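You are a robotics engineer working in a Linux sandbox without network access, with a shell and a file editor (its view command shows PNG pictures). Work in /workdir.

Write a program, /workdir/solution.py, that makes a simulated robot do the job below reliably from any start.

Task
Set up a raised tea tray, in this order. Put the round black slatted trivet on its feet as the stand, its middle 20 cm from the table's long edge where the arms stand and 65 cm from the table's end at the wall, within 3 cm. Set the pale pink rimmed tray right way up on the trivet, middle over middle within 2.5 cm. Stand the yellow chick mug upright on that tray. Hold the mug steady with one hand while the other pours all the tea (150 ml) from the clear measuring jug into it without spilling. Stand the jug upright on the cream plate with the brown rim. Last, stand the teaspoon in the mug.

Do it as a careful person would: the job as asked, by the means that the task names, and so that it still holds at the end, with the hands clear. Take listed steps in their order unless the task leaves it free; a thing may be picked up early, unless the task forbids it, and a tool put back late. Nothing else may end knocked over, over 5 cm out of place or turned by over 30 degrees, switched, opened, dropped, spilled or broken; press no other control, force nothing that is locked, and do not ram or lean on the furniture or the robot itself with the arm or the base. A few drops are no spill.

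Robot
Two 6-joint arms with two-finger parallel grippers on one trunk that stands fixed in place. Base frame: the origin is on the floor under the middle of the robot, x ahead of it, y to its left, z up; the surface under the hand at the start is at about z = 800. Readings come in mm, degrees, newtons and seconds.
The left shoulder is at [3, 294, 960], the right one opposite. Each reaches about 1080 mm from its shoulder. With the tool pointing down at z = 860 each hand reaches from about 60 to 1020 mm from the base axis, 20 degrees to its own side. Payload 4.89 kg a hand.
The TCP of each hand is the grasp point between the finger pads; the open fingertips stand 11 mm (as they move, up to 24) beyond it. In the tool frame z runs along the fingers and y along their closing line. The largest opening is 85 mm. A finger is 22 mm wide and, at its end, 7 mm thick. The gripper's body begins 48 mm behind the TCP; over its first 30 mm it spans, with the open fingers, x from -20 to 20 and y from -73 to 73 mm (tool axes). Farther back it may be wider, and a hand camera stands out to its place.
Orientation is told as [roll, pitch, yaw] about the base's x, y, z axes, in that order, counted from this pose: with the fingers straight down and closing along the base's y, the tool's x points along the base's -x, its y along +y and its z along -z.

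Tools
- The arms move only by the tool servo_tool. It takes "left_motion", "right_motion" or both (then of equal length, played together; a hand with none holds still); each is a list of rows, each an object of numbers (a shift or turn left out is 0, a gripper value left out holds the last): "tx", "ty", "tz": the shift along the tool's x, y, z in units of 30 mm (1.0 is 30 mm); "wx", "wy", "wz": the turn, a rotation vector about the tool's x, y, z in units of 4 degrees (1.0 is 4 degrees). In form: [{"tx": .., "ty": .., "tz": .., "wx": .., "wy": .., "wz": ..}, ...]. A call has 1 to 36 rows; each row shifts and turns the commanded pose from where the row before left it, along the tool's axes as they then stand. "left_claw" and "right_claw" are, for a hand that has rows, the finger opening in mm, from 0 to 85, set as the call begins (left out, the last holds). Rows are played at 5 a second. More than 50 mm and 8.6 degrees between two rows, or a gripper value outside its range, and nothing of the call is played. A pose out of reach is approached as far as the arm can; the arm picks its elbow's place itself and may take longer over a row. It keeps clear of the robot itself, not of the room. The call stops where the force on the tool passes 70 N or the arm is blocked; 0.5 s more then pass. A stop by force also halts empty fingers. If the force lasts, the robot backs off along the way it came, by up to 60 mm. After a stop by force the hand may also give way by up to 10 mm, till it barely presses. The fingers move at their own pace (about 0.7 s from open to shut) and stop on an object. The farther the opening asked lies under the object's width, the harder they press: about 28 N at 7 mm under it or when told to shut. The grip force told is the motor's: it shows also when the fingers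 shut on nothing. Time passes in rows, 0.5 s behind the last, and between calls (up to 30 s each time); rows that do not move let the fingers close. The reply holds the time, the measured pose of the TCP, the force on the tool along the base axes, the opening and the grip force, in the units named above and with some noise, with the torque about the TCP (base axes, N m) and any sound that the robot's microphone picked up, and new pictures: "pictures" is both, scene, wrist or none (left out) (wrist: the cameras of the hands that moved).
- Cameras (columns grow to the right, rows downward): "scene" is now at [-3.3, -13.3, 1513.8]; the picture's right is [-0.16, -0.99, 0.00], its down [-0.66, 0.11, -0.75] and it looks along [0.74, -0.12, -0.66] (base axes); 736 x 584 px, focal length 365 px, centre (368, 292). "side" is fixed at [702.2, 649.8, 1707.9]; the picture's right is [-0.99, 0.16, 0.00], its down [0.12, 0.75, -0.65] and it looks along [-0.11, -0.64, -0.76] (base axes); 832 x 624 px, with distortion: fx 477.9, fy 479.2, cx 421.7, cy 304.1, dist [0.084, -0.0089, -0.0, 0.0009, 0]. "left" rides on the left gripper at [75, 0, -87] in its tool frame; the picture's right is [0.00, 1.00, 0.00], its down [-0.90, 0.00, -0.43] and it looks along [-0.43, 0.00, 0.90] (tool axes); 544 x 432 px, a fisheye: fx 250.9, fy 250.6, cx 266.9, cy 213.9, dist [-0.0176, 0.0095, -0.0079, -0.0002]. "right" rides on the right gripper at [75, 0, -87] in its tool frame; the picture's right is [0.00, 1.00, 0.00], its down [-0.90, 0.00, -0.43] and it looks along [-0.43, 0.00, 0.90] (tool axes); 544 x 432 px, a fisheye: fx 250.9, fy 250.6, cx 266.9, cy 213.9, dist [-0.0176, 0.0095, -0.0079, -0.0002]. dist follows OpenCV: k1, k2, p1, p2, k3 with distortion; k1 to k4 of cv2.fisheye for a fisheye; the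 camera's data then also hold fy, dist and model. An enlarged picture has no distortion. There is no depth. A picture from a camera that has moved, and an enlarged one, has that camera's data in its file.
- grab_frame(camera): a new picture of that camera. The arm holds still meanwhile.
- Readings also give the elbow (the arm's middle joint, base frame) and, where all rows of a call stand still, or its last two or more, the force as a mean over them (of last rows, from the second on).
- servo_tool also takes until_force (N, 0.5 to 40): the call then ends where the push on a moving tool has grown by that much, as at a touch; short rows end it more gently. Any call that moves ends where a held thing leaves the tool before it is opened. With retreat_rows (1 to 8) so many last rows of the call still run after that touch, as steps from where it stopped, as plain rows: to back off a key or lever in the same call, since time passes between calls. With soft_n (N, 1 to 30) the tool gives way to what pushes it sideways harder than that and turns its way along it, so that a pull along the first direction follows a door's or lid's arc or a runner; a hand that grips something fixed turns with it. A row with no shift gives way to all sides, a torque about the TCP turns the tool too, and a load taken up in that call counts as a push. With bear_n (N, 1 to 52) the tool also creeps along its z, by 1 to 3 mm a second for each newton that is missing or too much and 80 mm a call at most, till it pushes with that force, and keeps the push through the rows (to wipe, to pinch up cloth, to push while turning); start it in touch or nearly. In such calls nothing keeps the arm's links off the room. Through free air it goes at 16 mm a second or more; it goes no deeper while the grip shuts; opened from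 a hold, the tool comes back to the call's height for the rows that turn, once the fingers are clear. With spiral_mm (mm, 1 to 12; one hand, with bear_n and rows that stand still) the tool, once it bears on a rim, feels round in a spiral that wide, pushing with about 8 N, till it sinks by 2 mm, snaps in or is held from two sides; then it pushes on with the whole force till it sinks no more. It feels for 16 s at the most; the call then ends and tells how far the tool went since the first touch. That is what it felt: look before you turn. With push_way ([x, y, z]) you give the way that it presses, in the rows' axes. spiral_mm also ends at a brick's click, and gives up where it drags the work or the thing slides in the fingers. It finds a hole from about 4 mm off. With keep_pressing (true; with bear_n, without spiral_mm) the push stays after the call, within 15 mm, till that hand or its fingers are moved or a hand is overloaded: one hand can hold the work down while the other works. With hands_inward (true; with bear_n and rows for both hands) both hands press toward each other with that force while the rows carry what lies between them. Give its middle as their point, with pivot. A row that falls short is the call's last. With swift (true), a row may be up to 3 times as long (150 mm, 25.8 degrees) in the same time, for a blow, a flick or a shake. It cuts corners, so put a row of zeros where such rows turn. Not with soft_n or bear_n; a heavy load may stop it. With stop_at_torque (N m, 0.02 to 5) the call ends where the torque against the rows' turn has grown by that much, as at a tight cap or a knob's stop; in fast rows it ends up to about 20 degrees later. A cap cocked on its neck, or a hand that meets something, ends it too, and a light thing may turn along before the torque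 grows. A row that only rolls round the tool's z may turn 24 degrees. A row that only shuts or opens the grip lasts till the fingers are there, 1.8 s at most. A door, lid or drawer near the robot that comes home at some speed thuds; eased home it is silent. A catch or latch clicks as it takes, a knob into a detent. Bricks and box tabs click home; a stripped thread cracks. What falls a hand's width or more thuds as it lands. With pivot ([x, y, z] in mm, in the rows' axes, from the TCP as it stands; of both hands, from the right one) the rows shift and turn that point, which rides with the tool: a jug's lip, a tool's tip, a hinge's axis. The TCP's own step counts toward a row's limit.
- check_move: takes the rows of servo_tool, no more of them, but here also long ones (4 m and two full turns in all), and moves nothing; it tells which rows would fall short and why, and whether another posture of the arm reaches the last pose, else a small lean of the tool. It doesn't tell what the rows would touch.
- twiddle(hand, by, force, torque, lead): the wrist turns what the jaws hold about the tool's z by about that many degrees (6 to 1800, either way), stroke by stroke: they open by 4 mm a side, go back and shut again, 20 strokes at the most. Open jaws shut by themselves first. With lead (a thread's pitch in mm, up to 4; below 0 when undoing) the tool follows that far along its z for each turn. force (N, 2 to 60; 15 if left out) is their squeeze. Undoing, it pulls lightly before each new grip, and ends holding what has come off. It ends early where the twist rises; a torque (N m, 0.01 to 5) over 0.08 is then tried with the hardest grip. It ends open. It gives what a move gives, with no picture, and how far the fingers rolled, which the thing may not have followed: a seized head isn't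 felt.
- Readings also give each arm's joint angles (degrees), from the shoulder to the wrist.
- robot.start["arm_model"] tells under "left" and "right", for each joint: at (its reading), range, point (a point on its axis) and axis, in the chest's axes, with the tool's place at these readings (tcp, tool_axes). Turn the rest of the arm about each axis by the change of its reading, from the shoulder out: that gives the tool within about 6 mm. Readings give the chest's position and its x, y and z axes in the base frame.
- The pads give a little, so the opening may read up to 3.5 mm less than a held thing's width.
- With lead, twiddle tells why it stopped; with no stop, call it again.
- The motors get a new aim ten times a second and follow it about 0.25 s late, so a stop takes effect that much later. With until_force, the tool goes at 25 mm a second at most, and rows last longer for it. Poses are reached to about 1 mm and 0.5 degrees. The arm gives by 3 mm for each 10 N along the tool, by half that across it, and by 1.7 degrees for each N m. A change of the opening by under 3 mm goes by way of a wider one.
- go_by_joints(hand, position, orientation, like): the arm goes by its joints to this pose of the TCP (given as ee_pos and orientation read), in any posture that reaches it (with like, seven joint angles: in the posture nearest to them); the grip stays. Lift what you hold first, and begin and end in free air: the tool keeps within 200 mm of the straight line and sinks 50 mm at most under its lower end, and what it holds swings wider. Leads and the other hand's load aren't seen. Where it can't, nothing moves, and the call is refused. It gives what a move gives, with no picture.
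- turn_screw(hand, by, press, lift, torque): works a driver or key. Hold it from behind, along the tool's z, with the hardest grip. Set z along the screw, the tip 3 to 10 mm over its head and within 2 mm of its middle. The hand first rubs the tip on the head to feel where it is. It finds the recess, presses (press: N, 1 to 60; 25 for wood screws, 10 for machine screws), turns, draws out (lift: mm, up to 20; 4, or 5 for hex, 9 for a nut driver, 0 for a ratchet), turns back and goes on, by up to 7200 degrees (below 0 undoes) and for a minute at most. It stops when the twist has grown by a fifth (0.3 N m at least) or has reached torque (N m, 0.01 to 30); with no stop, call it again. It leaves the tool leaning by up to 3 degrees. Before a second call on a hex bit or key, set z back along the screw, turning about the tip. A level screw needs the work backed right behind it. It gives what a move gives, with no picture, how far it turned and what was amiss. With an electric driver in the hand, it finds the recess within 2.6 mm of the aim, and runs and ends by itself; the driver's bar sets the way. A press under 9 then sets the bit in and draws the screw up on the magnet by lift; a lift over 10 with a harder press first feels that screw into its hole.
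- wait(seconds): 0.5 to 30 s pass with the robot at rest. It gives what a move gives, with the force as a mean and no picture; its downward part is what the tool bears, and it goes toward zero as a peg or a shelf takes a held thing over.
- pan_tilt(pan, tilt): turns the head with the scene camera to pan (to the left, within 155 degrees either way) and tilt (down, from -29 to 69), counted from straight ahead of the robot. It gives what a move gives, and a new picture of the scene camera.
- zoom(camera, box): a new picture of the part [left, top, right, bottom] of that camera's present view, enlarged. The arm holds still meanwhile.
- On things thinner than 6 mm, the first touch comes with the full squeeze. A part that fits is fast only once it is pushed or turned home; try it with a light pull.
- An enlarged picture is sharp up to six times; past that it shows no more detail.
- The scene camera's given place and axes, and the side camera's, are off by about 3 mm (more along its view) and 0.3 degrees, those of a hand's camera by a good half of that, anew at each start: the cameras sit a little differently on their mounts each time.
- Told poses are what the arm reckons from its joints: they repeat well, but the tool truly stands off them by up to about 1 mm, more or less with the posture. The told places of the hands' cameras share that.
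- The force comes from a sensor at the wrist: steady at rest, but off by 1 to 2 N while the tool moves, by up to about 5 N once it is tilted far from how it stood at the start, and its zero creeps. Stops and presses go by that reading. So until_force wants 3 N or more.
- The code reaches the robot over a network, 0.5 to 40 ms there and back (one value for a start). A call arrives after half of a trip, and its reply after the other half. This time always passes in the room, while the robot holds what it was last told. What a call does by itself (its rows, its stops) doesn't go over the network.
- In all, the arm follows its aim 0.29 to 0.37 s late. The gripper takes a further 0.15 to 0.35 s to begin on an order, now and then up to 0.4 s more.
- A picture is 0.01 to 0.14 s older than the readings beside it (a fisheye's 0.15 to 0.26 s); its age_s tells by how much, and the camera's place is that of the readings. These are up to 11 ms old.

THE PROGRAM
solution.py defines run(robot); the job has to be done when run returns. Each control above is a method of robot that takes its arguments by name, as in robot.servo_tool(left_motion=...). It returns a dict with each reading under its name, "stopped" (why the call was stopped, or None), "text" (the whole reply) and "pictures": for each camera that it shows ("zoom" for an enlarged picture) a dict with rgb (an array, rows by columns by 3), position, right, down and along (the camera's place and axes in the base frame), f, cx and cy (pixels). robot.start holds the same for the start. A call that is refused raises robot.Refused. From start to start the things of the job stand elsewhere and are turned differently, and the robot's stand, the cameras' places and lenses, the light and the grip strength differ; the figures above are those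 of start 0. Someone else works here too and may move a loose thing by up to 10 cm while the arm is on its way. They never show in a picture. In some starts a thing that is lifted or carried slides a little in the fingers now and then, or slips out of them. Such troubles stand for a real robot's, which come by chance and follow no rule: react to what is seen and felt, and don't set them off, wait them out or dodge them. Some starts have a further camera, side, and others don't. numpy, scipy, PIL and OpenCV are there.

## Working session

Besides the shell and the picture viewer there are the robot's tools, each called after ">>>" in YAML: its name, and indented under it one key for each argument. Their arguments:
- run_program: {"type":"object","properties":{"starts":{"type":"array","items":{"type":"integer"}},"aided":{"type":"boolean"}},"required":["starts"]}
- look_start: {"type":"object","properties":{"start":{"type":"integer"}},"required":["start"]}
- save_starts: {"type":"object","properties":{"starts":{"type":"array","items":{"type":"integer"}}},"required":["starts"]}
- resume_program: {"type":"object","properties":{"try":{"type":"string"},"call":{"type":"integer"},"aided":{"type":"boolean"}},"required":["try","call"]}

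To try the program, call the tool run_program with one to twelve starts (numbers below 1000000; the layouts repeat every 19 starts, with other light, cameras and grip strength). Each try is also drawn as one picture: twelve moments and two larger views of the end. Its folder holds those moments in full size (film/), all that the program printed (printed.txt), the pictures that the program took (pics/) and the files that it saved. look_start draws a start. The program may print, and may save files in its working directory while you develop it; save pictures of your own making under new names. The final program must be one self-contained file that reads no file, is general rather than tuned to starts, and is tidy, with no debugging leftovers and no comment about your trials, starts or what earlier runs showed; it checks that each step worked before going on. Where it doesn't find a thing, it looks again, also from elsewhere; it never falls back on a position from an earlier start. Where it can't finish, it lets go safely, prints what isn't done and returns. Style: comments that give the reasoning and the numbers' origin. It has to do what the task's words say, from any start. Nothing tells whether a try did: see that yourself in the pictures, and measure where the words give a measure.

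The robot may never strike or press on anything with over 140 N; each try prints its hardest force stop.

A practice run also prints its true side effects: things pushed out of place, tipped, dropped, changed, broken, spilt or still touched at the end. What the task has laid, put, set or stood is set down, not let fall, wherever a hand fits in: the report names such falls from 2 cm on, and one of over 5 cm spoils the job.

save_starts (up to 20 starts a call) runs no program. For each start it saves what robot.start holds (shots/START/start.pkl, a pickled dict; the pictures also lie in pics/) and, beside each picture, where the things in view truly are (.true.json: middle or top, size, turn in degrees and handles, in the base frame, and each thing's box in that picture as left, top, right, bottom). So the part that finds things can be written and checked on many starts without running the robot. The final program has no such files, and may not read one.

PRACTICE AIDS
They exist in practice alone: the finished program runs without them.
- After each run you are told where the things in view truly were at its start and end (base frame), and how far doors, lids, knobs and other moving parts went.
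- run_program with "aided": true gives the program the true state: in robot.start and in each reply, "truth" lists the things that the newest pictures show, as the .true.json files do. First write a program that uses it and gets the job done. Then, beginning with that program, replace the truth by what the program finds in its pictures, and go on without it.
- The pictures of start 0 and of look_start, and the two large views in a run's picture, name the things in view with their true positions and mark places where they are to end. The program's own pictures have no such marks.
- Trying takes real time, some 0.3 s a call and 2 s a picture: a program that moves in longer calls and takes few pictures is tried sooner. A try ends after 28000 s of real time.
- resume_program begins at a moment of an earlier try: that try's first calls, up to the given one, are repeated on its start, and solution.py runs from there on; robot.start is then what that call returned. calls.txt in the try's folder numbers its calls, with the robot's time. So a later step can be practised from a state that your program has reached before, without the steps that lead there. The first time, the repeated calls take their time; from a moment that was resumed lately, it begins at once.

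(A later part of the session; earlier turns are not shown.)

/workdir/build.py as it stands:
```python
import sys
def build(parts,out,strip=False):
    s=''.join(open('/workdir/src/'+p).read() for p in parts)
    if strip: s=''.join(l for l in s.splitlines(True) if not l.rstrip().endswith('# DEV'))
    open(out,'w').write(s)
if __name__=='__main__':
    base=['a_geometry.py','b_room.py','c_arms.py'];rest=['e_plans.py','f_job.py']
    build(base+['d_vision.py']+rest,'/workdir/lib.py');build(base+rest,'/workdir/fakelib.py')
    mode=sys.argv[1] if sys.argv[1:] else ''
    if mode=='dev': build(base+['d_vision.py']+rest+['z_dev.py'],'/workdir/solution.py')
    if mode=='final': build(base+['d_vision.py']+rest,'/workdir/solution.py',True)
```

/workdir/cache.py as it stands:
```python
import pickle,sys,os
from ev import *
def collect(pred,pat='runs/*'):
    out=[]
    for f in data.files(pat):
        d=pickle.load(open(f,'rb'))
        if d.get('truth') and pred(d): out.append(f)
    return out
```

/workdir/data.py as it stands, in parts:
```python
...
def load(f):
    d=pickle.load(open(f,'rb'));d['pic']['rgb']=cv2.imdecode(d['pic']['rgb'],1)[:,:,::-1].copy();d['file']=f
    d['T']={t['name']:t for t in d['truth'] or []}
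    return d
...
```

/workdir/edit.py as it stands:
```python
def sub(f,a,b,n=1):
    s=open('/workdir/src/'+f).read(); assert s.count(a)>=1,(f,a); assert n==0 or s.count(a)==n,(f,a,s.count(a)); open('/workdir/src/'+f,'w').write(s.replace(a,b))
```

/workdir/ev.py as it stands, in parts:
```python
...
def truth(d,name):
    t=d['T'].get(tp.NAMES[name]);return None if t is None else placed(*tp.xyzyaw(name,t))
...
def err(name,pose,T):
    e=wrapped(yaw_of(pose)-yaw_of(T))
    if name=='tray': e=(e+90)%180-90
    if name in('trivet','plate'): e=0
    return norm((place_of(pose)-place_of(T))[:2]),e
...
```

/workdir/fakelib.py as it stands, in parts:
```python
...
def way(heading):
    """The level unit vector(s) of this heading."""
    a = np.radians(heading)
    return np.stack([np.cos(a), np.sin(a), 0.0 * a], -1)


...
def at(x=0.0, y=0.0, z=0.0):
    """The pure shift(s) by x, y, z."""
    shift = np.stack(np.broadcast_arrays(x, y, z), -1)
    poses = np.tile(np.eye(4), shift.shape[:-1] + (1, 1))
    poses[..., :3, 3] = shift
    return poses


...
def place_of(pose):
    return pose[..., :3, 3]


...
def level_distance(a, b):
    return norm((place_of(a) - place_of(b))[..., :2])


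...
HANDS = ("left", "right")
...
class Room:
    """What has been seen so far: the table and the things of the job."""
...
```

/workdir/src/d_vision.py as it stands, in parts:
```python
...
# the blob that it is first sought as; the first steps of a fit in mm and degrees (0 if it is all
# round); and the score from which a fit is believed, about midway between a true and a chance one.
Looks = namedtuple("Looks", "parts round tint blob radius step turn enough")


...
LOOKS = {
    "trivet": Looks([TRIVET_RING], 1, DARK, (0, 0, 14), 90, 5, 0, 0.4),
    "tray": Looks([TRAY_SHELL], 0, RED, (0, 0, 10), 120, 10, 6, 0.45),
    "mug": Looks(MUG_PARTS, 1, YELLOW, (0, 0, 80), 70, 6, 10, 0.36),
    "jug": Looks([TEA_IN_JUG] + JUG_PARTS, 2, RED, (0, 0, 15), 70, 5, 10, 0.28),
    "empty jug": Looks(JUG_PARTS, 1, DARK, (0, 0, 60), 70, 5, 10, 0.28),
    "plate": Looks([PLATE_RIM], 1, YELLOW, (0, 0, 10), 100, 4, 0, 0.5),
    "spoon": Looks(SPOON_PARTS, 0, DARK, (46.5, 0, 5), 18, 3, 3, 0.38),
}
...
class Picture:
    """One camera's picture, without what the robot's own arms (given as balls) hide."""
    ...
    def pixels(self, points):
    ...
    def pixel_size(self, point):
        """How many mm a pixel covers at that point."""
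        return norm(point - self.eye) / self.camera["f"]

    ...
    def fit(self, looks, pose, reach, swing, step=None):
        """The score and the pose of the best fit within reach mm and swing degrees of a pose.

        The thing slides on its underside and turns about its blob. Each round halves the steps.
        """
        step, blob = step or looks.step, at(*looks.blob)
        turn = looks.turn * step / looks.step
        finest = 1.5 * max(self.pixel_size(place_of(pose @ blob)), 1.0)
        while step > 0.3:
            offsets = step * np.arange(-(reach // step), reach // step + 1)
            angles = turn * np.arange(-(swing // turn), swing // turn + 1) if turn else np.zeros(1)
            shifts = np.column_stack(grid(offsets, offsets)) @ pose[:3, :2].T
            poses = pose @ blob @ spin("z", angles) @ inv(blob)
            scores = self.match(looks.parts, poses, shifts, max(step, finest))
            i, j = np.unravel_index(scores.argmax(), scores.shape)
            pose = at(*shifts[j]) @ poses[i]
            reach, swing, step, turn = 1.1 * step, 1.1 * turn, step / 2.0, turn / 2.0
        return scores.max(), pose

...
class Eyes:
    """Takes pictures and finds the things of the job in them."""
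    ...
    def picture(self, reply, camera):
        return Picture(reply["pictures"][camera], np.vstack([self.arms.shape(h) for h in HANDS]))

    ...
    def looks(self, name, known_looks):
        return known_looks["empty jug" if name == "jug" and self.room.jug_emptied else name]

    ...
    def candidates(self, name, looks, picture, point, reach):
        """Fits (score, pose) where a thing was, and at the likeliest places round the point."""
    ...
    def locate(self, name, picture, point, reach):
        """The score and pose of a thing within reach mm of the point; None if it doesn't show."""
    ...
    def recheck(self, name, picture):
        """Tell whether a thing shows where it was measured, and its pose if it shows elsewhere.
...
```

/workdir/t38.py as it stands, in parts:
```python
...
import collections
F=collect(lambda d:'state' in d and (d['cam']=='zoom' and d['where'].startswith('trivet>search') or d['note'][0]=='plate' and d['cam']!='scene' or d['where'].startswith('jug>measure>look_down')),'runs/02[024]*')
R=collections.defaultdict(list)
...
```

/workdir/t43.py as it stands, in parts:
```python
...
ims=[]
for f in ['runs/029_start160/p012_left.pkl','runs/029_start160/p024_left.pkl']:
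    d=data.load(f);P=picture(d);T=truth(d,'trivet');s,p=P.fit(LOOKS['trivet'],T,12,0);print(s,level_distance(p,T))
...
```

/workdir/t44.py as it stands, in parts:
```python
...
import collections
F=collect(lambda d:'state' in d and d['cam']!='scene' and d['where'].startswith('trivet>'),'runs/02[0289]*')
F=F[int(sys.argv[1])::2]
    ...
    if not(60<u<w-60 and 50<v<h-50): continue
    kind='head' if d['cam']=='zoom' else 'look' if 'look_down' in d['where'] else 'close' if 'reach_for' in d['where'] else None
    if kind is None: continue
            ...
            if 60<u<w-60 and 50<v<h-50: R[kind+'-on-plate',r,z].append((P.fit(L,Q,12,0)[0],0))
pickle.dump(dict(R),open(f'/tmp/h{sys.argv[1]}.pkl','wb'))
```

```bash
cd /workdir; cat > t45.py <<'E'
from cache import *
import collections,lib,inspect,textwrap
src=textwrap.dedent(inspect.getsource(Picture.fit)).replace("1.0)\n    while","1.0)\n    finest=max(finest,KK[0]*looks.radius)\n    while")
assert 'KK' in src
lib.KK=KK=[0];exec(src,lib.__dict__);Picture.fit=lib.fit
F=collect(lambda d:'state' in d and (d['cam'] in HANDS and 'look_down' in d['where'] or d['cam']=='zoom' and d['where'].startswith('trivet>search')),'runs/02[0289]*')
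F=[f for f in F if 'start160' in f]+F[::3]
F=F[int(sys.argv[1])::2]
R=collections.defaultdict(list);t0=time.time()
for f in F:
    if time.time()-t0>480: print('cut',F.index(f),len(F));break
    d=data.load(f);P=picture(d);h,w=P.hidden.shape;kind='head' if d['cam']=='zoom' else 'look'
    room=Room();room.corner=d['state']['corner'];E=Eyes(None,None,room)
    if room.corner is None: continue
    for n in ('trivet','plate','tray'):
        T=truth(d,n)
        if T is None: continue
        if n=='trivet' and not d['where'].startswith('trivet>'): continue
        if kind=='look' and d['note'][0]!=n: continue
        u,v=P.pixels(place_of(T))
        if not(100<u<w-100 and 80<v<h-80): continue
        L=LOOKS[n]
        for k in (0,0.025,0.03,0.04):
            KK[0]=k;s,p=P.fit(L,T,12,2*L.turn);R[n,kind,k].append((s,level_distance(p,T)))
            # chance: the best fit anywhere else, with the other things known
            room.things={m:truth(d,m) for m in tp.NAMES if m!=n and truth(d,m) is not None and (m=='plate' or kind=='look')}
            fits=E.candidates(n,L,P,place_of(T),300.0)
            R[n,kind+'-chance',k].append((max([a for a,b in fits if level_distance(b,T)>25],default=0),0))
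pickle.dump(dict(R),open(f'/tmp/h{sys.argv[1]}.pkl','wb'))
E
(timeout 570 python t45.py 0 & timeout 570 python t45.py 1; wait); python - <<'E'
import pickle,numpy as np
A,B=[pickle.load(open(f'/tmp/h{i}.pkl','rb')) for i in (0,1)]
for k in sorted(A):
    a=np.array(A[k]+B.get(k,[]));print(k,len(a),'score',np.percentile(a[:,0],[0,10,50,100]).round(2),'err',np.percentile(a[:,1],[50,90,100]).round(1))
E
```

```text
('plate', 'head', 0) 26 score [0.71 0.82 0.89 0.91] err [ 4.1 10.3 16.3]
('plate', 'head', 0.025) 26 score [0.73 0.82 0.88 0.91] err [ 3.9 10.2 16.3]
('plate', 'head', 0.03) 26 score [0.78 0.82 0.88 0.91] err [ 4.1 10.3 16.3]
('plate', 'head', 0.04) 26 score [0.81 0.82 0.87 0.9 ] err [ 4.1 10.3 16.3]
('plate', 'head-chance', 0) 26 score [0.09 0.12 0.19 0.3 ] err [0. 0. 0.]
('plate', 'head-chance', 0.025) 26 score [0.09 0.12 0.2  0.31] err [0. 0. 0.]
('plate', 'head-chance', 0.03) 26 score [0.09 0.12 0.21 0.33] err [0. 0. 0.]
('plate', 'head-chance', 0.04) 26 score [0.09 0.12 0.22 0.35] err [0. 0. 0.]
('plate', 'look', 0) 17 score [0.7  0.76 0.85 0.89] err [1.5 2.9 4.7]
('plate', 'look', 0.025) 17 score [0.81 0.82 0.88 0.9 ] err [1.4 2.9 4.7]
('plate', 'look', 0.03) 17 score [0.81 0.82 0.87 0.9 ] err [1.4 2.9 4.7]
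('plate', 'look', 0.04) 17 score [0.81 0.82 0.86 0.89] err [1.8 2.6 4.7]
('plate', 'look-chance', 0) 17 score [0.   0.   0.   0.16] err [0. 0. 0.]
('plate', 'look-chance', 0.025) 17 score [0.   0.   0.   0.16] err [0. 0. 0.]
('plate', 'look-chance', 0.03) 17 score [0.   0.   0.   0.16] err [0. 0. 0.]
('plate', 'look-chance', 0.04) 17 score [0.   0.   0.   0.16] err [0. 0. 0.]
('tray', 'head', 0) 26 score [0.58 0.64 0.68 0.74] err [ 4.5  9.7 10.6]
('tray', 'head', 0.025) 26 score [0.61 0.68 0.75 0.78] err [ 4.7  9.1 10.5]
('tray', 'head', 0.03) 26 score [0.62 0.69 0.77 0.79] err [ 4.6  9.5 10.6]
('tray', 'head', 0.04) 26 score [0.63 0.7  0.78 0.8 ] err [ 4.6  9.4 11. ]
('tray', 'head-chance', 0) 26 score [0.   0.07 0.17 0.24] err [0. 0. 0.]
('tray', 'head-chance', 0.025) 26 score [0.   0.16 0.19 0.25] err [0. 0. 0.]
('tray', 'head-chance', 0.03) 26 score [0.   0.17 0.21 0.26] err [0. 0. 0.]
('tray', 'head-chance', 0.04) 26 score [0.   0.09 0.21 0.29] err [0. 0. 0.]
('tray', 'look', 0) 35 score [0.67 0.69 0.72 0.76] err [2.  4.2 5.2]
('tray', 'look', 0.025) 35 score [0.72 0.75 0.77 0.79] err [1.8 4.2 5. ]
('tray', 'look', 0.03) 35 score [0.74 0.77 0.78 0.8 ] err [1.7 4.3 5. ]
('tray', 'look', 0.04) 35 score [0.76 0.78 0.8  0.81] err [1.8 4.1 5. ]
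('tray', 'look-chance', 0) 35 score [0.   0.   0.   0.36] err [0. 0. 0.]
('tray', 'look-chance', 0.025) 35 score [0.   0.   0.   0.39] err [0. 0. 0.]
('tray', 'look-chance', 0.03) 35 score [0.   0.   0.   0.39] err [0. 0. 0.]
('tray', 'look-chance', 0.04) 35 score [0.   0.   0.   0.39] err [0. 0. 0.]
('trivet', 'head', 0) 21 score [0.58 0.6  0.63 0.67] err [ 4.9  9.7 11.6]
('trivet', 'head', 0.025) 21 score [0.59 0.62 0.64 0.68] err [ 4.7  9.3 10.9]
('trivet', 'head', 0.03) 21 score [0.6  0.62 0.64 0.68] err [ 3.6  8.8 10.3]
('trivet', 'head', 0.04) 21 score [0.65 0.66 0.67 0.69] err [ 3.5  7.3 11.4]
('trivet', 'head-chance', 0) 21 score [0.   0.06 0.13 0.2 ] err [0. 0. 0.]
('trivet', 'head-chance', 0.025) 21 score [0.   0.07 0.14 0.21] err [0. 0. 0.]
('trivet', 'head-chance', 0.03) 21 score [0.   0.07 0.15 0.22] err [0. 0. 0.]
('trivet', 'head-chance', 0.04) 21 score [0.   0.09 0.15 0.23] err [0. 0. 0.]
('trivet', 'look', 0) 43 score [0.41 0.48 0.63 0.69] err [2.2 3.8 6.3]
('trivet', 'look', 0.025) 43 score [0.49 0.55 0.66 0.69] err [2.2 3.4 6.3]
('trivet', 'look', 0.03) 43 score [0.53 0.58 0.66 0.69] err [2.  3.4 6.3]
('trivet', 'look', 0.04) 43 score [0.56 0.64 0.67 0.69] err [2.2 3.4 6.4]
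('trivet', 'look-chance', 0) 43 score [0.   0.   0.   0.25] err [0. 0. 0.]
('trivet', 'look-chance', 0.025) 43 score [0.   0.   0.   0.25] err [0. 0. 0.]
('trivet', 'look-chance', 0.03) 43 score [0.   0.   0.   0.25] err [0. 0. 0.]
('trivet', 'look-chance', 0.04) 43 score [0.   0.   0.   0.25] err [0. 0. 0.]
```

```bash
cd /workdir; cat > t46.py <<'E'
from cache import *
import collections,lib,inspect,textwrap
src=textwrap.dedent(inspect.getsource(Picture.fit)).replace("1.0)\n    while","1.0)\n    finest=max(finest,KK[0]*looks.radius)\n    while")
lib.KK=KK=[0];exec(src,lib.__dict__);Picture.fit=lib.fit
mode=sys.argv[1]
F=collect(lambda d:'state' in d and d['cam'] in HANDS and (('look_down' in d['where'] and d['note'][0] in('mug','jug')) if mode=='0' else ('reach_for' in d['where'] and d['note'][0]!='spoon')),'runs/02[289]*')
rng=np.random.default_rng(0);rng.shuffle(F)
R=collections.defaultdict(list);t0=time.time()
for f in F:
    if time.time()-t0>470: print('cut',F.index(f),len(F));break
    d=data.load(f);P=picture(d);n=d['note'][0];T=truth(d,n)
    if T is None or n not in d['state']['things']: continue
    room=Room();room.corner=d['state']['corner'];room.things=dict(d['state']['things']);room.jug_emptied=d['state']['emptied'];E=Eyes(None,None,room);K=room.things[n]
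    sh=at(*(40*way(rng.uniform(0,360))))
    for k in (0,0.03):
        KK[0]=k
        if mode=='0':
            r=E.locate(n,P,place_of(K),220.0);key=n+'-empty'*(n=='jug' and room.jug_emptied)
            R[key,k].append((r[0],*np.abs(err(n,r[1],T))) if r else (0,99,99))
        elif level_distance(K,T)<8:
            room.things[n]=K;a=E.recheck(n,P)[0];s,rv=E.dbg
            room.things[n]=sh@K;b=E.recheck(n,P)[0]
            R[n+'-close',k].append((s,s-rv,not a,b))
pickle.dump(dict(R),open(f'/tmp/h{mode}.pkl','wb'))
E
(timeout 570 python t46.py 0 & timeout 570 python t46.py 1; wait); python - <<'E'
import pickle,numpy as np
A,B=[pickle.load(open(f'/tmp/h{i}.pkl','rb')) for i in (0,1)]
for k in sorted(A):
    a=np.array(A[k]);print(k,len(a),'score',np.percentile(a[:,0],[0,10,50]).round(2),'err',np.percentile(a[:,1],[50,90,100]).round(1),'ang',np.percentile(a[:,2],[50,90,100]).round(1))
for k in sorted(B):
    a=np.array(B[k],float);print(k,len(a),'score',np.percentile(a[:,0],[0,10,50]).round(2),'margin',np.percentile(a[:,1],[0,10]).round(2),'false alarms',a[:,2].sum(),'missed 40mm',a[:,3].sum())
E
```

```text
cut 455 705
('jug', 0) 75 score [0.52 0.55 0.62] err [2.1 3.4 4.4] ang [0.2 0.6 1.2]
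('jug', 0.03) 75 score [0.52 0.55 0.62] err [2.1 3.4 4.4] ang [0.2 0.7 1.2]
('jug-empty', 0) 37 score [0.45 0.47 0.53] err [1.5 3.  3.8] ang [0.4 0.9 1.1]
('jug-empty', 0.03) 37 score [0.39 0.49 0.54] err [1.5 3.1 5.1] ang [ 0.4  0.9 89.4]
('mug', 0) 152 score [0.53 0.57 0.59] err [2.1 3.6 6.4] ang [0.4 1.2 3.2]
('mug', 0.03) 152 score [0.57 0.59 0.62] err [2.1 3.5 5.7] ang [0.7 1.7 3.6]
('jug-close', 0) 150 score [0.26 0.32 0.38] margin [0.   0.06] false alarms 0.0 missed 40mm 0.0
('jug-close', 0.03) 150 score [0.28 0.33 0.4 ] margin [-0.01  0.05] false alarms 0.0 missed 40mm 0.0
('mug-close', 0) 153 score [0.34 0.43 0.5 ] margin [-0.03  0.22] false alarms 0.0 missed 40mm 0.0
('mug-close', 0.03) 153 score [0.37 0.46 0.53] margin [-0.02  0.25] false alarms 0.0 missed 40mm 0.0
('tray-close', 0) 72 score [0.34 0.42 0.56] margin [-0.    0.05] false alarms 0.0 missed 40mm 0.0
('tray-close', 0.03) 72 score [0.42 0.44 0.61] margin [-0.01  0.06] false alarms 0.0 missed 40mm 0.0
('trivet-close', 0) 73 score [0.23 0.25 0.29] margin [0.01 0.04] false alarms 0.0 missed 40mm 0.0
('trivet-close', 0.03) 73 score [0.24 0.25 0.3 ] margin [-0.01  0.01] false alarms 0.0 missed 40mm 0.0
```

```bash
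cd /workdir; python - <<'E'
from edit import sub
sub('d_vision.py','''# round); and the score from which a fit is believed, about midway between a true and a chance one.
Looks = namedtuple("Looks", "parts round tint blob radius step turn enough")
''','''# round); the score from which a fit is believed, about midway between a true and a chance one; and
# by how many mm its outline may be off, as a picture's scale may be 2 or 3 % out.
Looks = namedtuple("Looks", "parts round tint blob radius step turn enough play")
''')
sub('d_vision.py',"90, 5, 0, 0.4),","90, 5, 0, 0.4, 3.0),")
sub('d_vision.py',"120, 10, 6, 0.45),","120, 10, 6, 0.5, 3.5),")
sub('d_vision.py',"70, 6, 10, 0.36),","70, 6, 10, 0.36, 1.5),")
sub('d_vision.py',"70, 5, 10, 0.28),","70, 5, 10, 0.28, 1.5),",2)
sub('d_vision.py',"100, 4, 0, 0.5),","100, 4, 0, 0.5, 3.0),")
sub('d_vision.py',"18, 3, 3, 0.38),","18, 3, 3, 0.38, 1.5),")
sub('d_vision.py',"finest = 1.5 * max(self.pixel_size(place_of(pose @ blob)), 1.0)","finest = max(1.5 * self.pixel_size(place_of(pose @ blob)), looks.play)")
E
python build.py final; python lint.py; grep -n -A9 "^LOOKS" solution.py; python build.py dev
```

```text
1688 lines; longest 100 ; dev marks 0
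690:LOOKS = {
691-    "trivet": Looks([TRIVET_RING], 1, DARK, (0, 0, 14), 90, 5, 0, 0.4, 3.0),
692-    "tray": Looks([TRAY_SHELL], 0, RED, (0, 0, 10), 120, 10, 6, 0.5, 3.5),
693-    "mug": Looks(MUG_PARTS, 1, YELLOW, (0, 0, 80), 70, 6, 10, 0.36, 1.5),
694-    "jug": Looks([TEA_IN_JUG] + JUG_PARTS, 2, RED, (0, 0, 15), 70, 5, 10, 0.28, 1.5),
695-    "empty jug": Looks(JUG_PARTS, 1, DARK, (0, 0, 60), 70, 5, 10, 0.28, 1.5),
696-    "plate": Looks([PLATE_RIM], 1, YELLOW, (0, 0, 10), 100, 4, 0, 0.5, 3.0),
697-    "spoon": Looks(SPOON_PARTS, 0, DARK, (46.5, 0, 5), 18, 3, 3, 0.38, 1.5),
698-}
699-# A hand at the jug sees its spout edge on and little of the tea, but the handle's leg shows well.
```

>>> run_program:
  starts: [160,170,171,172,173,174,175,176,177,178,179,180]
  aided: true

```text
start 160: the program ran to its end; ended at 429 s after 183 calls; force stops 0; side effects: none; picture: runs/030_start160/film.png
truly, at the start (base frame, mm): trivet middle [595.0, 264.0, 809.0], turned -91.0 degrees; back table top [790.0, 134.0, 800.0], turned 90.0 degrees; small tray middle [580.0, -257.0, 810.0], turned 90.0 degrees; chick mug middle [715.0, -544.0, 857.0], turned -135.0 degrees; measuring jug middle [939.0, -128.0, 872.0], turned 21.0 degrees; side plate middle [812.0, 259.0, 809.0], turned 175.0 degrees; teaspoon middle [829.0, -369.0, 807.0], turned 145.0 degrees
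truly, at the end (base frame, mm): trivet middle [685.0, 24.0, 809.0], turned -90.0 degrees; back table top [790.0, 134.0, 800.0], turned 90.0 degrees; small tray middle [687.0, 25.0, 828.0], turned 90.0 degrees; chick mug middle [691.0, 10.0, 878.0], turned -12.0 degrees; measuring jug middle [823.0, 266.0, 877.0], turned 60.0 degrees; side plate middle [812.0, 259.0, 809.0], turned 175.0 degrees; teaspoon middle [698.0, 16.0, 893.0], turned 143.0 degrees
truly, parts that move: lamp head turns from -30 (shut) to 50 (open) degrees: -0.4 at the start, -0.4 to -0.4 on the way, -0.4 at the end; lamp button slides from 0 (shut) to 2 (open) mm: -0 at the start, -0 to -0 on the way, -0 at the end; thermometer button slides from 0 (shut) to 2 (open) mm: -0 at the start, -0 to -0 on the way, -0 at the end
Trying to stand the mug on the tray: the mug is no longer seen where it was.
All steps are done.
calls 183 clock 428.5 cpu 31.8

start 170: the program ran to its end; ended at 462 s after 194 calls; force stops 0; side effects: none; picture: runs/030_start170/film.png
truly, at the start (base frame, mm): trivet middle [552.0, 60.0, 809.0], turned -113.0 degrees; back table top [740.0, 84.0, 800.0], turned 90.0 degrees; small tray middle [662.0, -400.0, 810.0], turned 90.0 degrees; chick mug middle [891.0, -390.0, 857.0], turned -88.0 degrees; measuring jug middle [905.0, -28.0, 872.0], turned -64.0 degrees; side plate middle [837.0, 257.0, 809.0], turned -80.0 degrees; teaspoon middle [915.0, -239.0, 807.0], turned 158.0 degrees; lamp head middle [952.0, -502.0, 1135.0], turned to -0.4 degrees (shut -30.0, open 50.0)
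truly, at the end (base frame, mm): trivet middle [628.0, -26.0, 809.0], turned -115.0 degrees; back table top [740.0, 84.0, 800.0], turned 90.0 degrees; small tray middle [631.0, -22.0, 828.0], turned 90.0 degrees; chick mug middle [629.0, -42.0, 878.0], turned -22.0 degrees; measuring jug middle [837.0, 245.0, 877.0], turned -78.0 degrees; side plate middle [837.0, 257.0, 809.0], turned -80.0 degrees; teaspoon middle [642.0, -24.0, 892.0], turned -177.0 degrees
truly, parts that move: lamp head turns from -30 (shut) to 50 (open) degrees: -0.4 at the start, -0.4 to -0.4 on the way, -0.4 at the end; lamp button slides from 0 (shut) to 2 (open) mm: -0 at the start, -0 to -0 on the way, -0 at the end; thermometer button slides from 0 (shut) to 2 (open) mm: -0 at the start, -0 to -0 on the way, -0 at the end
Trying to set the tray on the trivet: the right arm stopped: stopped in row 13 (right hand): the held thing left the tool; the commanded pose is now the measured one.
All steps are done.
calls 194 clock 462.0 cpu 35.6

start 171: the program ran to its end; ended at 409 s after 176 calls; force stops 0; side effects: none; picture: runs/030_start171/film.png
truly, at the start (base frame, mm): trivet middle [508.0, 70.0, 809.0], turned -96.0 degrees; back table top [740.0, 134.0, 800.0], turned 90.0 degrees; small tray middle [579.0, -463.0, 810.0], turned 90.0 degrees; chick mug middle [819.0, -469.0, 857.0], turned 176.0 degrees; measuring jug middle [893.0, 63.0, 872.0], turned -176.0 degrees; side plate middle [822.0, 307.0, 809.0], turned 27.0 degrees; teaspoon middle [838.0, -85.0, 807.0], turned -176.0 degrees
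truly, at the end (base frame, mm): trivet middle [623.0, 25.0, 809.0], turned -95.0 degrees; back table top [740.0, 134.0, 800.0], turned 90.0 degrees; small tray middle [629.0, 27.0, 828.0], turned 90.0 degrees; chick mug middle [639.0, 11.0, 878.0], turned -23.0 degrees; measuring jug middle [819.0, 316.0, 877.0], turned 104.0 degrees; side plate middle [822.0, 307.0, 809.0], turned 27.0 degrees; teaspoon middle [649.0, 24.0, 891.0], turned 155.0 degrees
truly, parts that move: lamp head turns from -30 (shut) to 50 (open) degrees: -0.4 at the start, -0.4 to -0.4 on the way, -0.4 at the end; lamp button slides from 0 (shut) to 2 (open) mm: -0 at the start, -0 to -0 on the way, -0 at the end; thermometer button slides from 0 (shut) to 2 (open) mm: -0 at the start, -0 to -0 on the way, -0 at the end
All steps are done.
calls 176 clock 408.7 cpu 31.2

start 172: the program ran to its end; ended at 423 s after 176 calls; force stops 0; side effects: none; picture: runs/030_start172/film.png
truly, at the start (base frame, mm): trivet middle [717.0, 206.0, 809.0], turned -125.0 degrees; back table top [790.0, 134.0, 800.0], turned 90.0 degrees; small tray middle [596.0, -394.0, 810.0], turned 90.0 degrees; chick mug middle [873.0, -420.0, 857.0], turned 73.0 degrees; measuring jug middle [965.0, -85.0, 872.0], turned -4.0 degrees; side plate middle [1000.0, 235.0, 809.0], turned -86.0 degrees; teaspoon middle [972.0, -255.0, 807.0], turned -112.0 degrees
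truly, at the end (base frame, mm): trivet middle [684.0, 20.0, 809.0], turned -125.0 degrees; back table top [790.0, 134.0, 800.0], turned 90.0 degrees; small tray middle [684.0, 26.0, 828.0], turned 90.0 degrees; chick mug middle [685.0, 5.0, 878.0], turned -29.0 degrees; measuring jug middle [999.0, 249.0, 877.0], turned 91.0 degrees; side plate middle [1000.0, 235.0, 809.0], turned -86.0 degrees; teaspoon middle [695.0, 37.0, 892.0], turned -137.0 degrees
truly, parts that move: thermometer button slides from 0 (shut) to 2 (open) mm: -0 at the start, -0 to -0 on the way, -0 at the end; lamp head turns from -30 (shut) to 50 (open) degrees: -0.4 at the start, -0.4 to -0.4 on the way, -0.4 at the end; lamp button slides from 0 (shut) to 2 (open) mm: -0 at the start, -0 to -0 on the way, -0 at the end
All steps are done.
calls 176 clock 423.1 cpu 33.7

start 173: the program ran to its end; ended at 377 s after 158 calls; force stops 0; side effects: none; picture: runs/030_start173/film.png
truly, at the start (base frame, mm): trivet middle [621.0, 10.0, 809.0], turned -128.0 degrees; back table top [790.0, 84.0, 800.0], turned 90.0 degrees; small tray middle [553.0, -410.0, 810.0], turned 90.0 degrees; chick mug middle [896.0, -426.0, 857.0], turned 62.0 degrees; measuring jug middle [922.0, -30.0, 872.0], turned -59.0 degrees; side plate middle [893.0, 262.0, 809.0], turned -88.0 degrees; teaspoon middle [757.0, -244.0, 807.0], turned -29.0 degrees
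truly, at the end (base frame, mm): trivet middle [674.0, -27.0, 809.0], turned -127.0 degrees; back table top [790.0, 84.0, 800.0], turned 90.0 degrees; small tray middle [676.0, -23.0, 828.0], turned 90.0 degrees; chick mug middle [681.0, -42.0, 878.0], turned -25.0 degrees; measuring jug middle [899.0, 252.0, 877.0], turned -72.0 degrees; side plate middle [893.0, 262.0, 809.0], turned -88.0 degrees; teaspoon middle [676.0, -10.0, 891.0], turned -76.0 degrees
truly, parts that move: lamp head turns from -30 (shut) to 50 (open) degrees: -0.4 at the start, -0.4 to -0.4 on the way, -0.4 at the end; lamp button slides from 0 (shut) to 2 (open) mm: -0 at the start, -0 to -0 on the way, -0 at the end; thermometer button slides from 0 (shut) to 2 (open) mm: -0 at the start, -0 to -0 on the way, -0 at the end
All steps are done.
calls 158 clock 376.8 cpu 28.2

start 174: the program ran to its end; ended at 717 s after 305 calls; force stops 0; side effects: teaspoon on the floor; teaspoon was dropped, not set down; picture: runs/030_start174/film.png
truly, at the start (base frame, mm): trivet middle [550.0, 286.0, 809.0], turned 178.0 degrees; back table top [740.0, 134.0, 800.0], turned 90.0 degrees; small tray middle [503.0, -284.0, 810.0], turned 90.0 degrees; chick mug middle [801.0, -560.0, 857.0], turned 58.0 degrees; measuring jug middle [832.0, 52.0, 872.0], turned 107.0 degrees; side plate middle [904.0, 445.0, 809.0], turned -28.0 degrees; teaspoon middle [844.0, -128.0, 807.0], turned 27.0 degrees
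truly, at the end (base frame, mm): trivet middle [625.0, 28.0, 809.0], turned 176.0 degrees; back table top [740.0, 134.0, 800.0], turned 90.0 degrees; small tray middle [623.0, 31.0, 828.0], turned 90.0 degrees; chick mug middle [607.0, 26.0, 878.0], turned -47.0 degrees; measuring jug middle [896.0, 458.0, 877.0], turned 121.0 degrees; side plate middle [904.0, 445.0, 809.0], turned -28.0 degrees; teaspoon middle [142.0, -322.0, 7.0], turned 82.0 degrees
truly, parts that move: lamp head turns from -30 (shut) to 50 (open) degrees: -0.4 at the start, -0.4 to -0.4 on the way, -0.4 at the end; lamp button slides from 0 (shut) to 2 (open) mm: -0 at the start, -0 to -0 on the way, -0 at the end; thermometer button slides from 0 (shut) to 2 (open) mm: -0 at the start, -0 to -0 on the way, -0 at the end
Trying to stand the spoon in the mug: the spoon is not between the fingers (gap 0.0 mm).
Trying to stand the spoon in the mug: the spoon was not found.
Trying to stand the spoon in the mug: the spoon was not found.
Trying to stand the spoon in the mug: the spoon was not found.
Trying to stand the spoon in the mug: the spoon was not found.
Trying to stand the spoon in the mug: no grip takes the spoon to its place.
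Trying to stand the spoon in the mug: no grip takes the spoon to its place.
Trying to stand the spoon in the mug: no grip takes the spoon to its place.
Not done: stand the spoon in the mug.
calls 305 clock 716.7 cpu 82.6

start 175: the program ran to its end; ended at 391 s after 159 calls; force stops 0; side effects: none; picture: runs/030_start175/film.png
truly, at the start (base frame, mm): trivet middle [600.0, 300.0, 809.0], turned 90.0 degrees; back table top [740.0, 184.0, 800.0], turned 90.0 degrees; small tray middle [593.0, -242.0, 810.0], turned 90.0 degrees; chick mug middle [768.0, -499.0, 857.0], turned 1.0 degrees; measuring jug middle [843.0, 55.0, 872.0], turned -23.0 degrees; side plate middle [842.0, 342.0, 809.0], turned -148.0 degrees; teaspoon middle [832.0, -280.0, 807.0], turned -95.0 degrees
truly, at the end (base frame, mm): trivet middle [628.0, 73.0, 809.0], turned 89.0 degrees; back table top [740.0, 184.0, 800.0], turned 90.0 degrees; small tray middle [628.0, 75.0, 828.0], turned 90.0 degrees; chick mug middle [644.0, 59.0, 878.0], turned 2.0 degrees; measuring jug middle [844.0, 360.0, 877.0], turned 91.0 degrees; side plate middle [842.0, 342.0, 809.0], turned -148.0 degrees; teaspoon middle [635.0, 87.0, 891.0], turned -109.0 degrees
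truly, parts that move: lamp head turns from -30 (shut) to 50 (open) degrees: -0.4 at the start, -0.4 to -0.4 on the way, -0.4 at the end; lamp button slides from 0 (shut) to 2 (open) mm: -0 at the start, -0 to -0 on the way, -0 at the end; thermometer button slides from 0 (shut) to 2 (open) mm: -0 at the start, -0 to -0 on the way, -0 at the end
All steps are done.
calls 159 clock 390.6 cpu 35.2

start 176: the program ran to its end; ended at 477 s after 213 calls; force stops 0; side effects: none; picture: runs/030_start176/film.png
truly, at the start (base frame, mm): trivet middle [647.0, 309.0, 809.0], turned 101.0 degrees; back table top [790.0, 134.0, 800.0], turned 90.0 degrees; small tray middle [667.0, -268.0, 810.0], turned 90.0 degrees; chick mug middle [908.0, -332.0, 857.0], turned 45.0 degrees; measuring jug middle [908.0, 55.0, 872.0], turned 64.0 degrees; side plate middle [932.0, 305.0, 809.0], turned -123.0 degrees; teaspoon middle [908.0, -161.0, 807.0], turned 22.0 degrees; lamp head middle [1002.0, -452.0, 1135.0], turned to -0.4 degrees (shut -30.0, open 50.0)
truly, at the end (base frame, mm): trivet middle [675.0, 25.0, 809.0], turned 99.0 degrees; back table top [790.0, 134.0, 800.0], turned 90.0 degrees; small tray middle [675.0, 29.0, 828.0], turned 90.0 degrees; chick mug middle [674.0, 7.0, 878.0], turned -31.0 degrees; measuring jug middle [936.0, 319.0, 877.0], turned 77.0 degrees; side plate middle [932.0, 305.0, 809.0], turned -123.0 degrees; teaspoon middle [739.0, -136.0, 807.0], turned 1.0 degrees
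truly, parts that move: lamp head turns from -30 (shut) to 50 (open) degrees: -0.4 at the start, -0.4 to -0.4 on the way, -0.4 at the end; lamp button slides from 0 (shut) to 2 (open) mm: -0 at the start, -0 to -0 on the way, -0 at the end; thermometer button slides from 0 (shut) to 2 (open) mm: -0 at the start, -0 to -0 on the way, -0 at the end
Trying to stand the spoon in the mug: the right arm stopped: stopped in row 30 (right hand): the held thing left the tool; the commanded pose is now the measured one.
Trying to stand the spoon in the mug: the right arm stopped: stopped in row 4 (right hand): the held thing left the tool; the commanded pose is now the measured one.
Trying to stand the spoon in the mug: the right arm stopped: stopped in row 10 (right hand): the held thing left the tool; the commanded pose is now the measured one.
Trying to stand the spoon in the mug: the right arm stopped: stopped in row 13 (right hand): the held thing left the tool; the commanded pose is now the measured one.
Trying to stand the spoon in the mug: no grip takes the spoon to its place.
Trying to stand the spoon in the mug: no grip takes the spoon to its place.
Trying to stand the spoon in the mug: no grip takes the spoon to its place.
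Not done: stand the spoon in the mug.
calls 213 clock 476.6 cpu 38.7

start 177: the program ran to its end; ended at 383 s after 162 calls; force stops 0; side effects: none; picture: runs/030_start177/film.png
truly, at the start (base frame, mm): trivet middle [279.0, 219.0, 809.0], turned -176.0 degrees; back table top [490.0, 184.0, 800.0], turned 90.0 degrees; small tray middle [336.0, -183.0, 810.0], turned 90.0 degrees; chick mug middle [502.0, -510.0, 857.0], turned 132.0 degrees; measuring jug middle [619.0, 87.0, 872.0], turned -125.0 degrees; side plate middle [587.0, 329.0, 809.0], turned 130.0 degrees; teaspoon middle [655.0, -298.0, 807.0], turned -124.0 degrees; lamp head middle [703.0, -402.0, 1135.0], turned to -0.4 degrees (shut -30.0, open 50.0)
truly, at the end (base frame, mm): trivet middle [376.0, 83.0, 809.0], turned -178.0 degrees; back table top [490.0, 184.0, 800.0], turned 90.0 degrees; small tray middle [376.0, 82.0, 828.0], turned 90.0 degrees; chick mug middle [379.0, 74.0, 878.0], turned -33.0 degrees; measuring jug middle [580.0, 338.0, 877.0], turned 119.0 degrees; side plate middle [587.0, 329.0, 809.0], turned 130.0 degrees; teaspoon middle [377.0, 107.0, 891.0], turned -77.0 degrees; lamp head middle [703.0, -402.0, 1135.0], turned to -0.4 degrees (shut -30.0, open 50.0)
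truly, parts that move: lamp head turns from -30 (shut) to 50 (open) degrees: -0.4 at the start, -0.4 to -0.4 on the way, -0.4 at the end; lamp button slides from 0 (shut) to 2 (open) mm: -0 at the start, -0 to -0 on the way, -0 at the end; thermometer button slides from 0 (shut) to 2 (open) mm: -0 at the start, -0 to -0 on the way, -0 at the end
All steps are done.
calls 162 clock 382.7 cpu 30.2

start 178: the program ran to its end; ended at 506 s after 223 calls; force stops 0; side effects: none; picture: runs/030_start178/film.png
truly, at the start (base frame, mm): trivet middle [530.0, 152.0, 809.0], turned 103.0 degrees; back table top [690.0, 84.0, 800.0], turned 90.0 degrees; small tray middle [531.0, -295.0, 810.0], turned 90.0 degrees; chick mug middle [767.0, -490.0, 857.0], turned -169.0 degrees; measuring jug middle [872.0, -18.0, 872.0], turned 113.0 degrees; side plate middle [777.0, 328.0, 809.0], turned 91.0 degrees; teaspoon middle [761.0, -312.0, 807.0], turned -168.0 degrees; lamp head middle [902.0, -502.0, 1135.0], turned to -0.4 degrees (shut -30.0, open 50.0)
truly, at the end (base frame, mm): trivet middle [583.0, -33.0, 809.0], turned 104.0 degrees; back table top [690.0, 84.0, 800.0], turned 90.0 degrees; small tray middle [581.0, -30.0, 828.0], turned 90.0 degrees; chick mug middle [582.0, -45.0, 878.0], turned -7.0 degrees; measuring jug middle [780.0, 336.0, 877.0], turned 83.0 degrees; side plate middle [777.0, 328.0, 809.0], turned 91.0 degrees; teaspoon middle [588.0, -36.0, 892.0], turned 157.0 degrees
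truly, parts that move: lamp head turns from -30 (shut) to 50 (open) degrees: -0.4 at the start, -0.4 to -0.4 on the way, -0.4 at the end; lamp button slides from 0 (shut) to 2 (open) mm: -0 at the start, -0 to -0 on the way, -0 at the end; thermometer button slides from 0 (shut) to 2 (open) mm: -0 at the start, -0 to -0 on the way, -0 at the end
Trying to stand the spoon in the mug: the spoon is no longer seen where it was.
Trying to stand the spoon in the mug: the right arm stopped: stopped in row 14 (right hand): the held thing left the tool; the commanded pose is now the measured one.
All steps are done.
calls 223 clock 505.6 cpu 47.9

start 179: the program ran to its end; ended at 405 s after 176 calls; force stops 0; side effects: none; picture: runs/030_start179/film.png
truly, at the start (base frame, mm): trivet middle [595.0, 264.0, 809.0], turned -91.0 degrees; back table top [790.0, 134.0, 800.0], turned 90.0 degrees; small tray middle [580.0, -257.0, 810.0], turned 90.0 degrees; chick mug middle [715.0, -544.0, 857.0], turned -135.0 degrees; measuring jug middle [939.0, -129.0, 872.0], turned 21.0 degrees; side plate middle [812.0, 259.0, 809.0], turned 175.0 degrees; teaspoon middle [829.0, -369.0, 807.0], turned 145.0 degrees
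truly, at the end (base frame, mm): trivet middle [685.0, 22.0, 809.0], turned -90.0 degrees; back table top [790.0, 134.0, 800.0], turned 90.0 degrees; small tray middle [685.0, 24.0, 828.0], turned 90.0 degrees; chick mug middle [680.0, 15.0, 878.0], turned -18.0 degrees; measuring jug middle [816.0, 271.0, 877.0], turned 76.0 degrees; side plate middle [812.0, 259.0, 809.0], turned 175.0 degrees; teaspoon middle [688.0, 21.0, 892.0], turned 143.0 degrees
truly, parts that move: lamp head turns from -30 (shut) to 50 (open) degrees: -0.4 at the start, -0.4 to -0.4 on the way, -0.4 at the end; lamp button slides from 0 (shut) to 2 (open) mm: -0 at the start, -0 to -0 on the way, -0 at the end; thermometer button slides from 0 (shut) to 2 (open) mm: -0 at the start, -0 to -0 on the way, -0 at the end
All steps are done.
calls 176 clock 404.9 cpu 31.7

start 180: the program ran to its end; ended at 339 s after 143 calls; force stops 0; side effects: none; picture: runs/030_start180/film.png
truly, at the start (base frame, mm): trivet middle [657.0, 91.0, 809.0], turned 82.0 degrees; back table top [740.0, 134.0, 800.0], turned 90.0 degrees; small tray middle [535.0, -295.0, 810.0], turned 90.0 degrees; chick mug middle [828.0, -500.0, 857.0], turned -58.0 degrees; measuring jug middle [868.0, 57.0, 872.0], turned 88.0 degrees; side plate middle [884.0, 390.0, 809.0], turned 66.0 degrees; teaspoon middle [904.0, -261.0, 807.0], turned 21.0 degrees
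truly, at the end (base frame, mm): trivet middle [631.0, 23.0, 809.0], turned 80.0 degrees; back table top [740.0, 134.0, 800.0], turned 90.0 degrees; small tray middle [626.0, 22.0, 828.0], turned 75.0 degrees; chick mug middle [625.0, 6.0, 878.0], turned -19.0 degrees; measuring jug middle [884.0, 403.0, 877.0], turned 106.0 degrees; side plate middle [884.0, 390.0, 809.0], turned 66.0 degrees; teaspoon middle [628.0, 10.0, 892.0], turned 129.0 degrees
truly, parts that move: thermometer button slides from 0 (shut) to 2 (open) mm: -0 at the start, -0 to -0 on the way, -0 at the end; lamp head turns from -30 (shut) to 50 (open) degrees: -0.4 at the start, -0.4 to -0.4 on the way, -0.4 at the end; lamp button slides from 0 (shut) to 2 (open) mm: -0 at the start, -0 to -0 on the way, -0 at the end
All steps are done.
calls 143 clock 339.3 cpu 25.2
```

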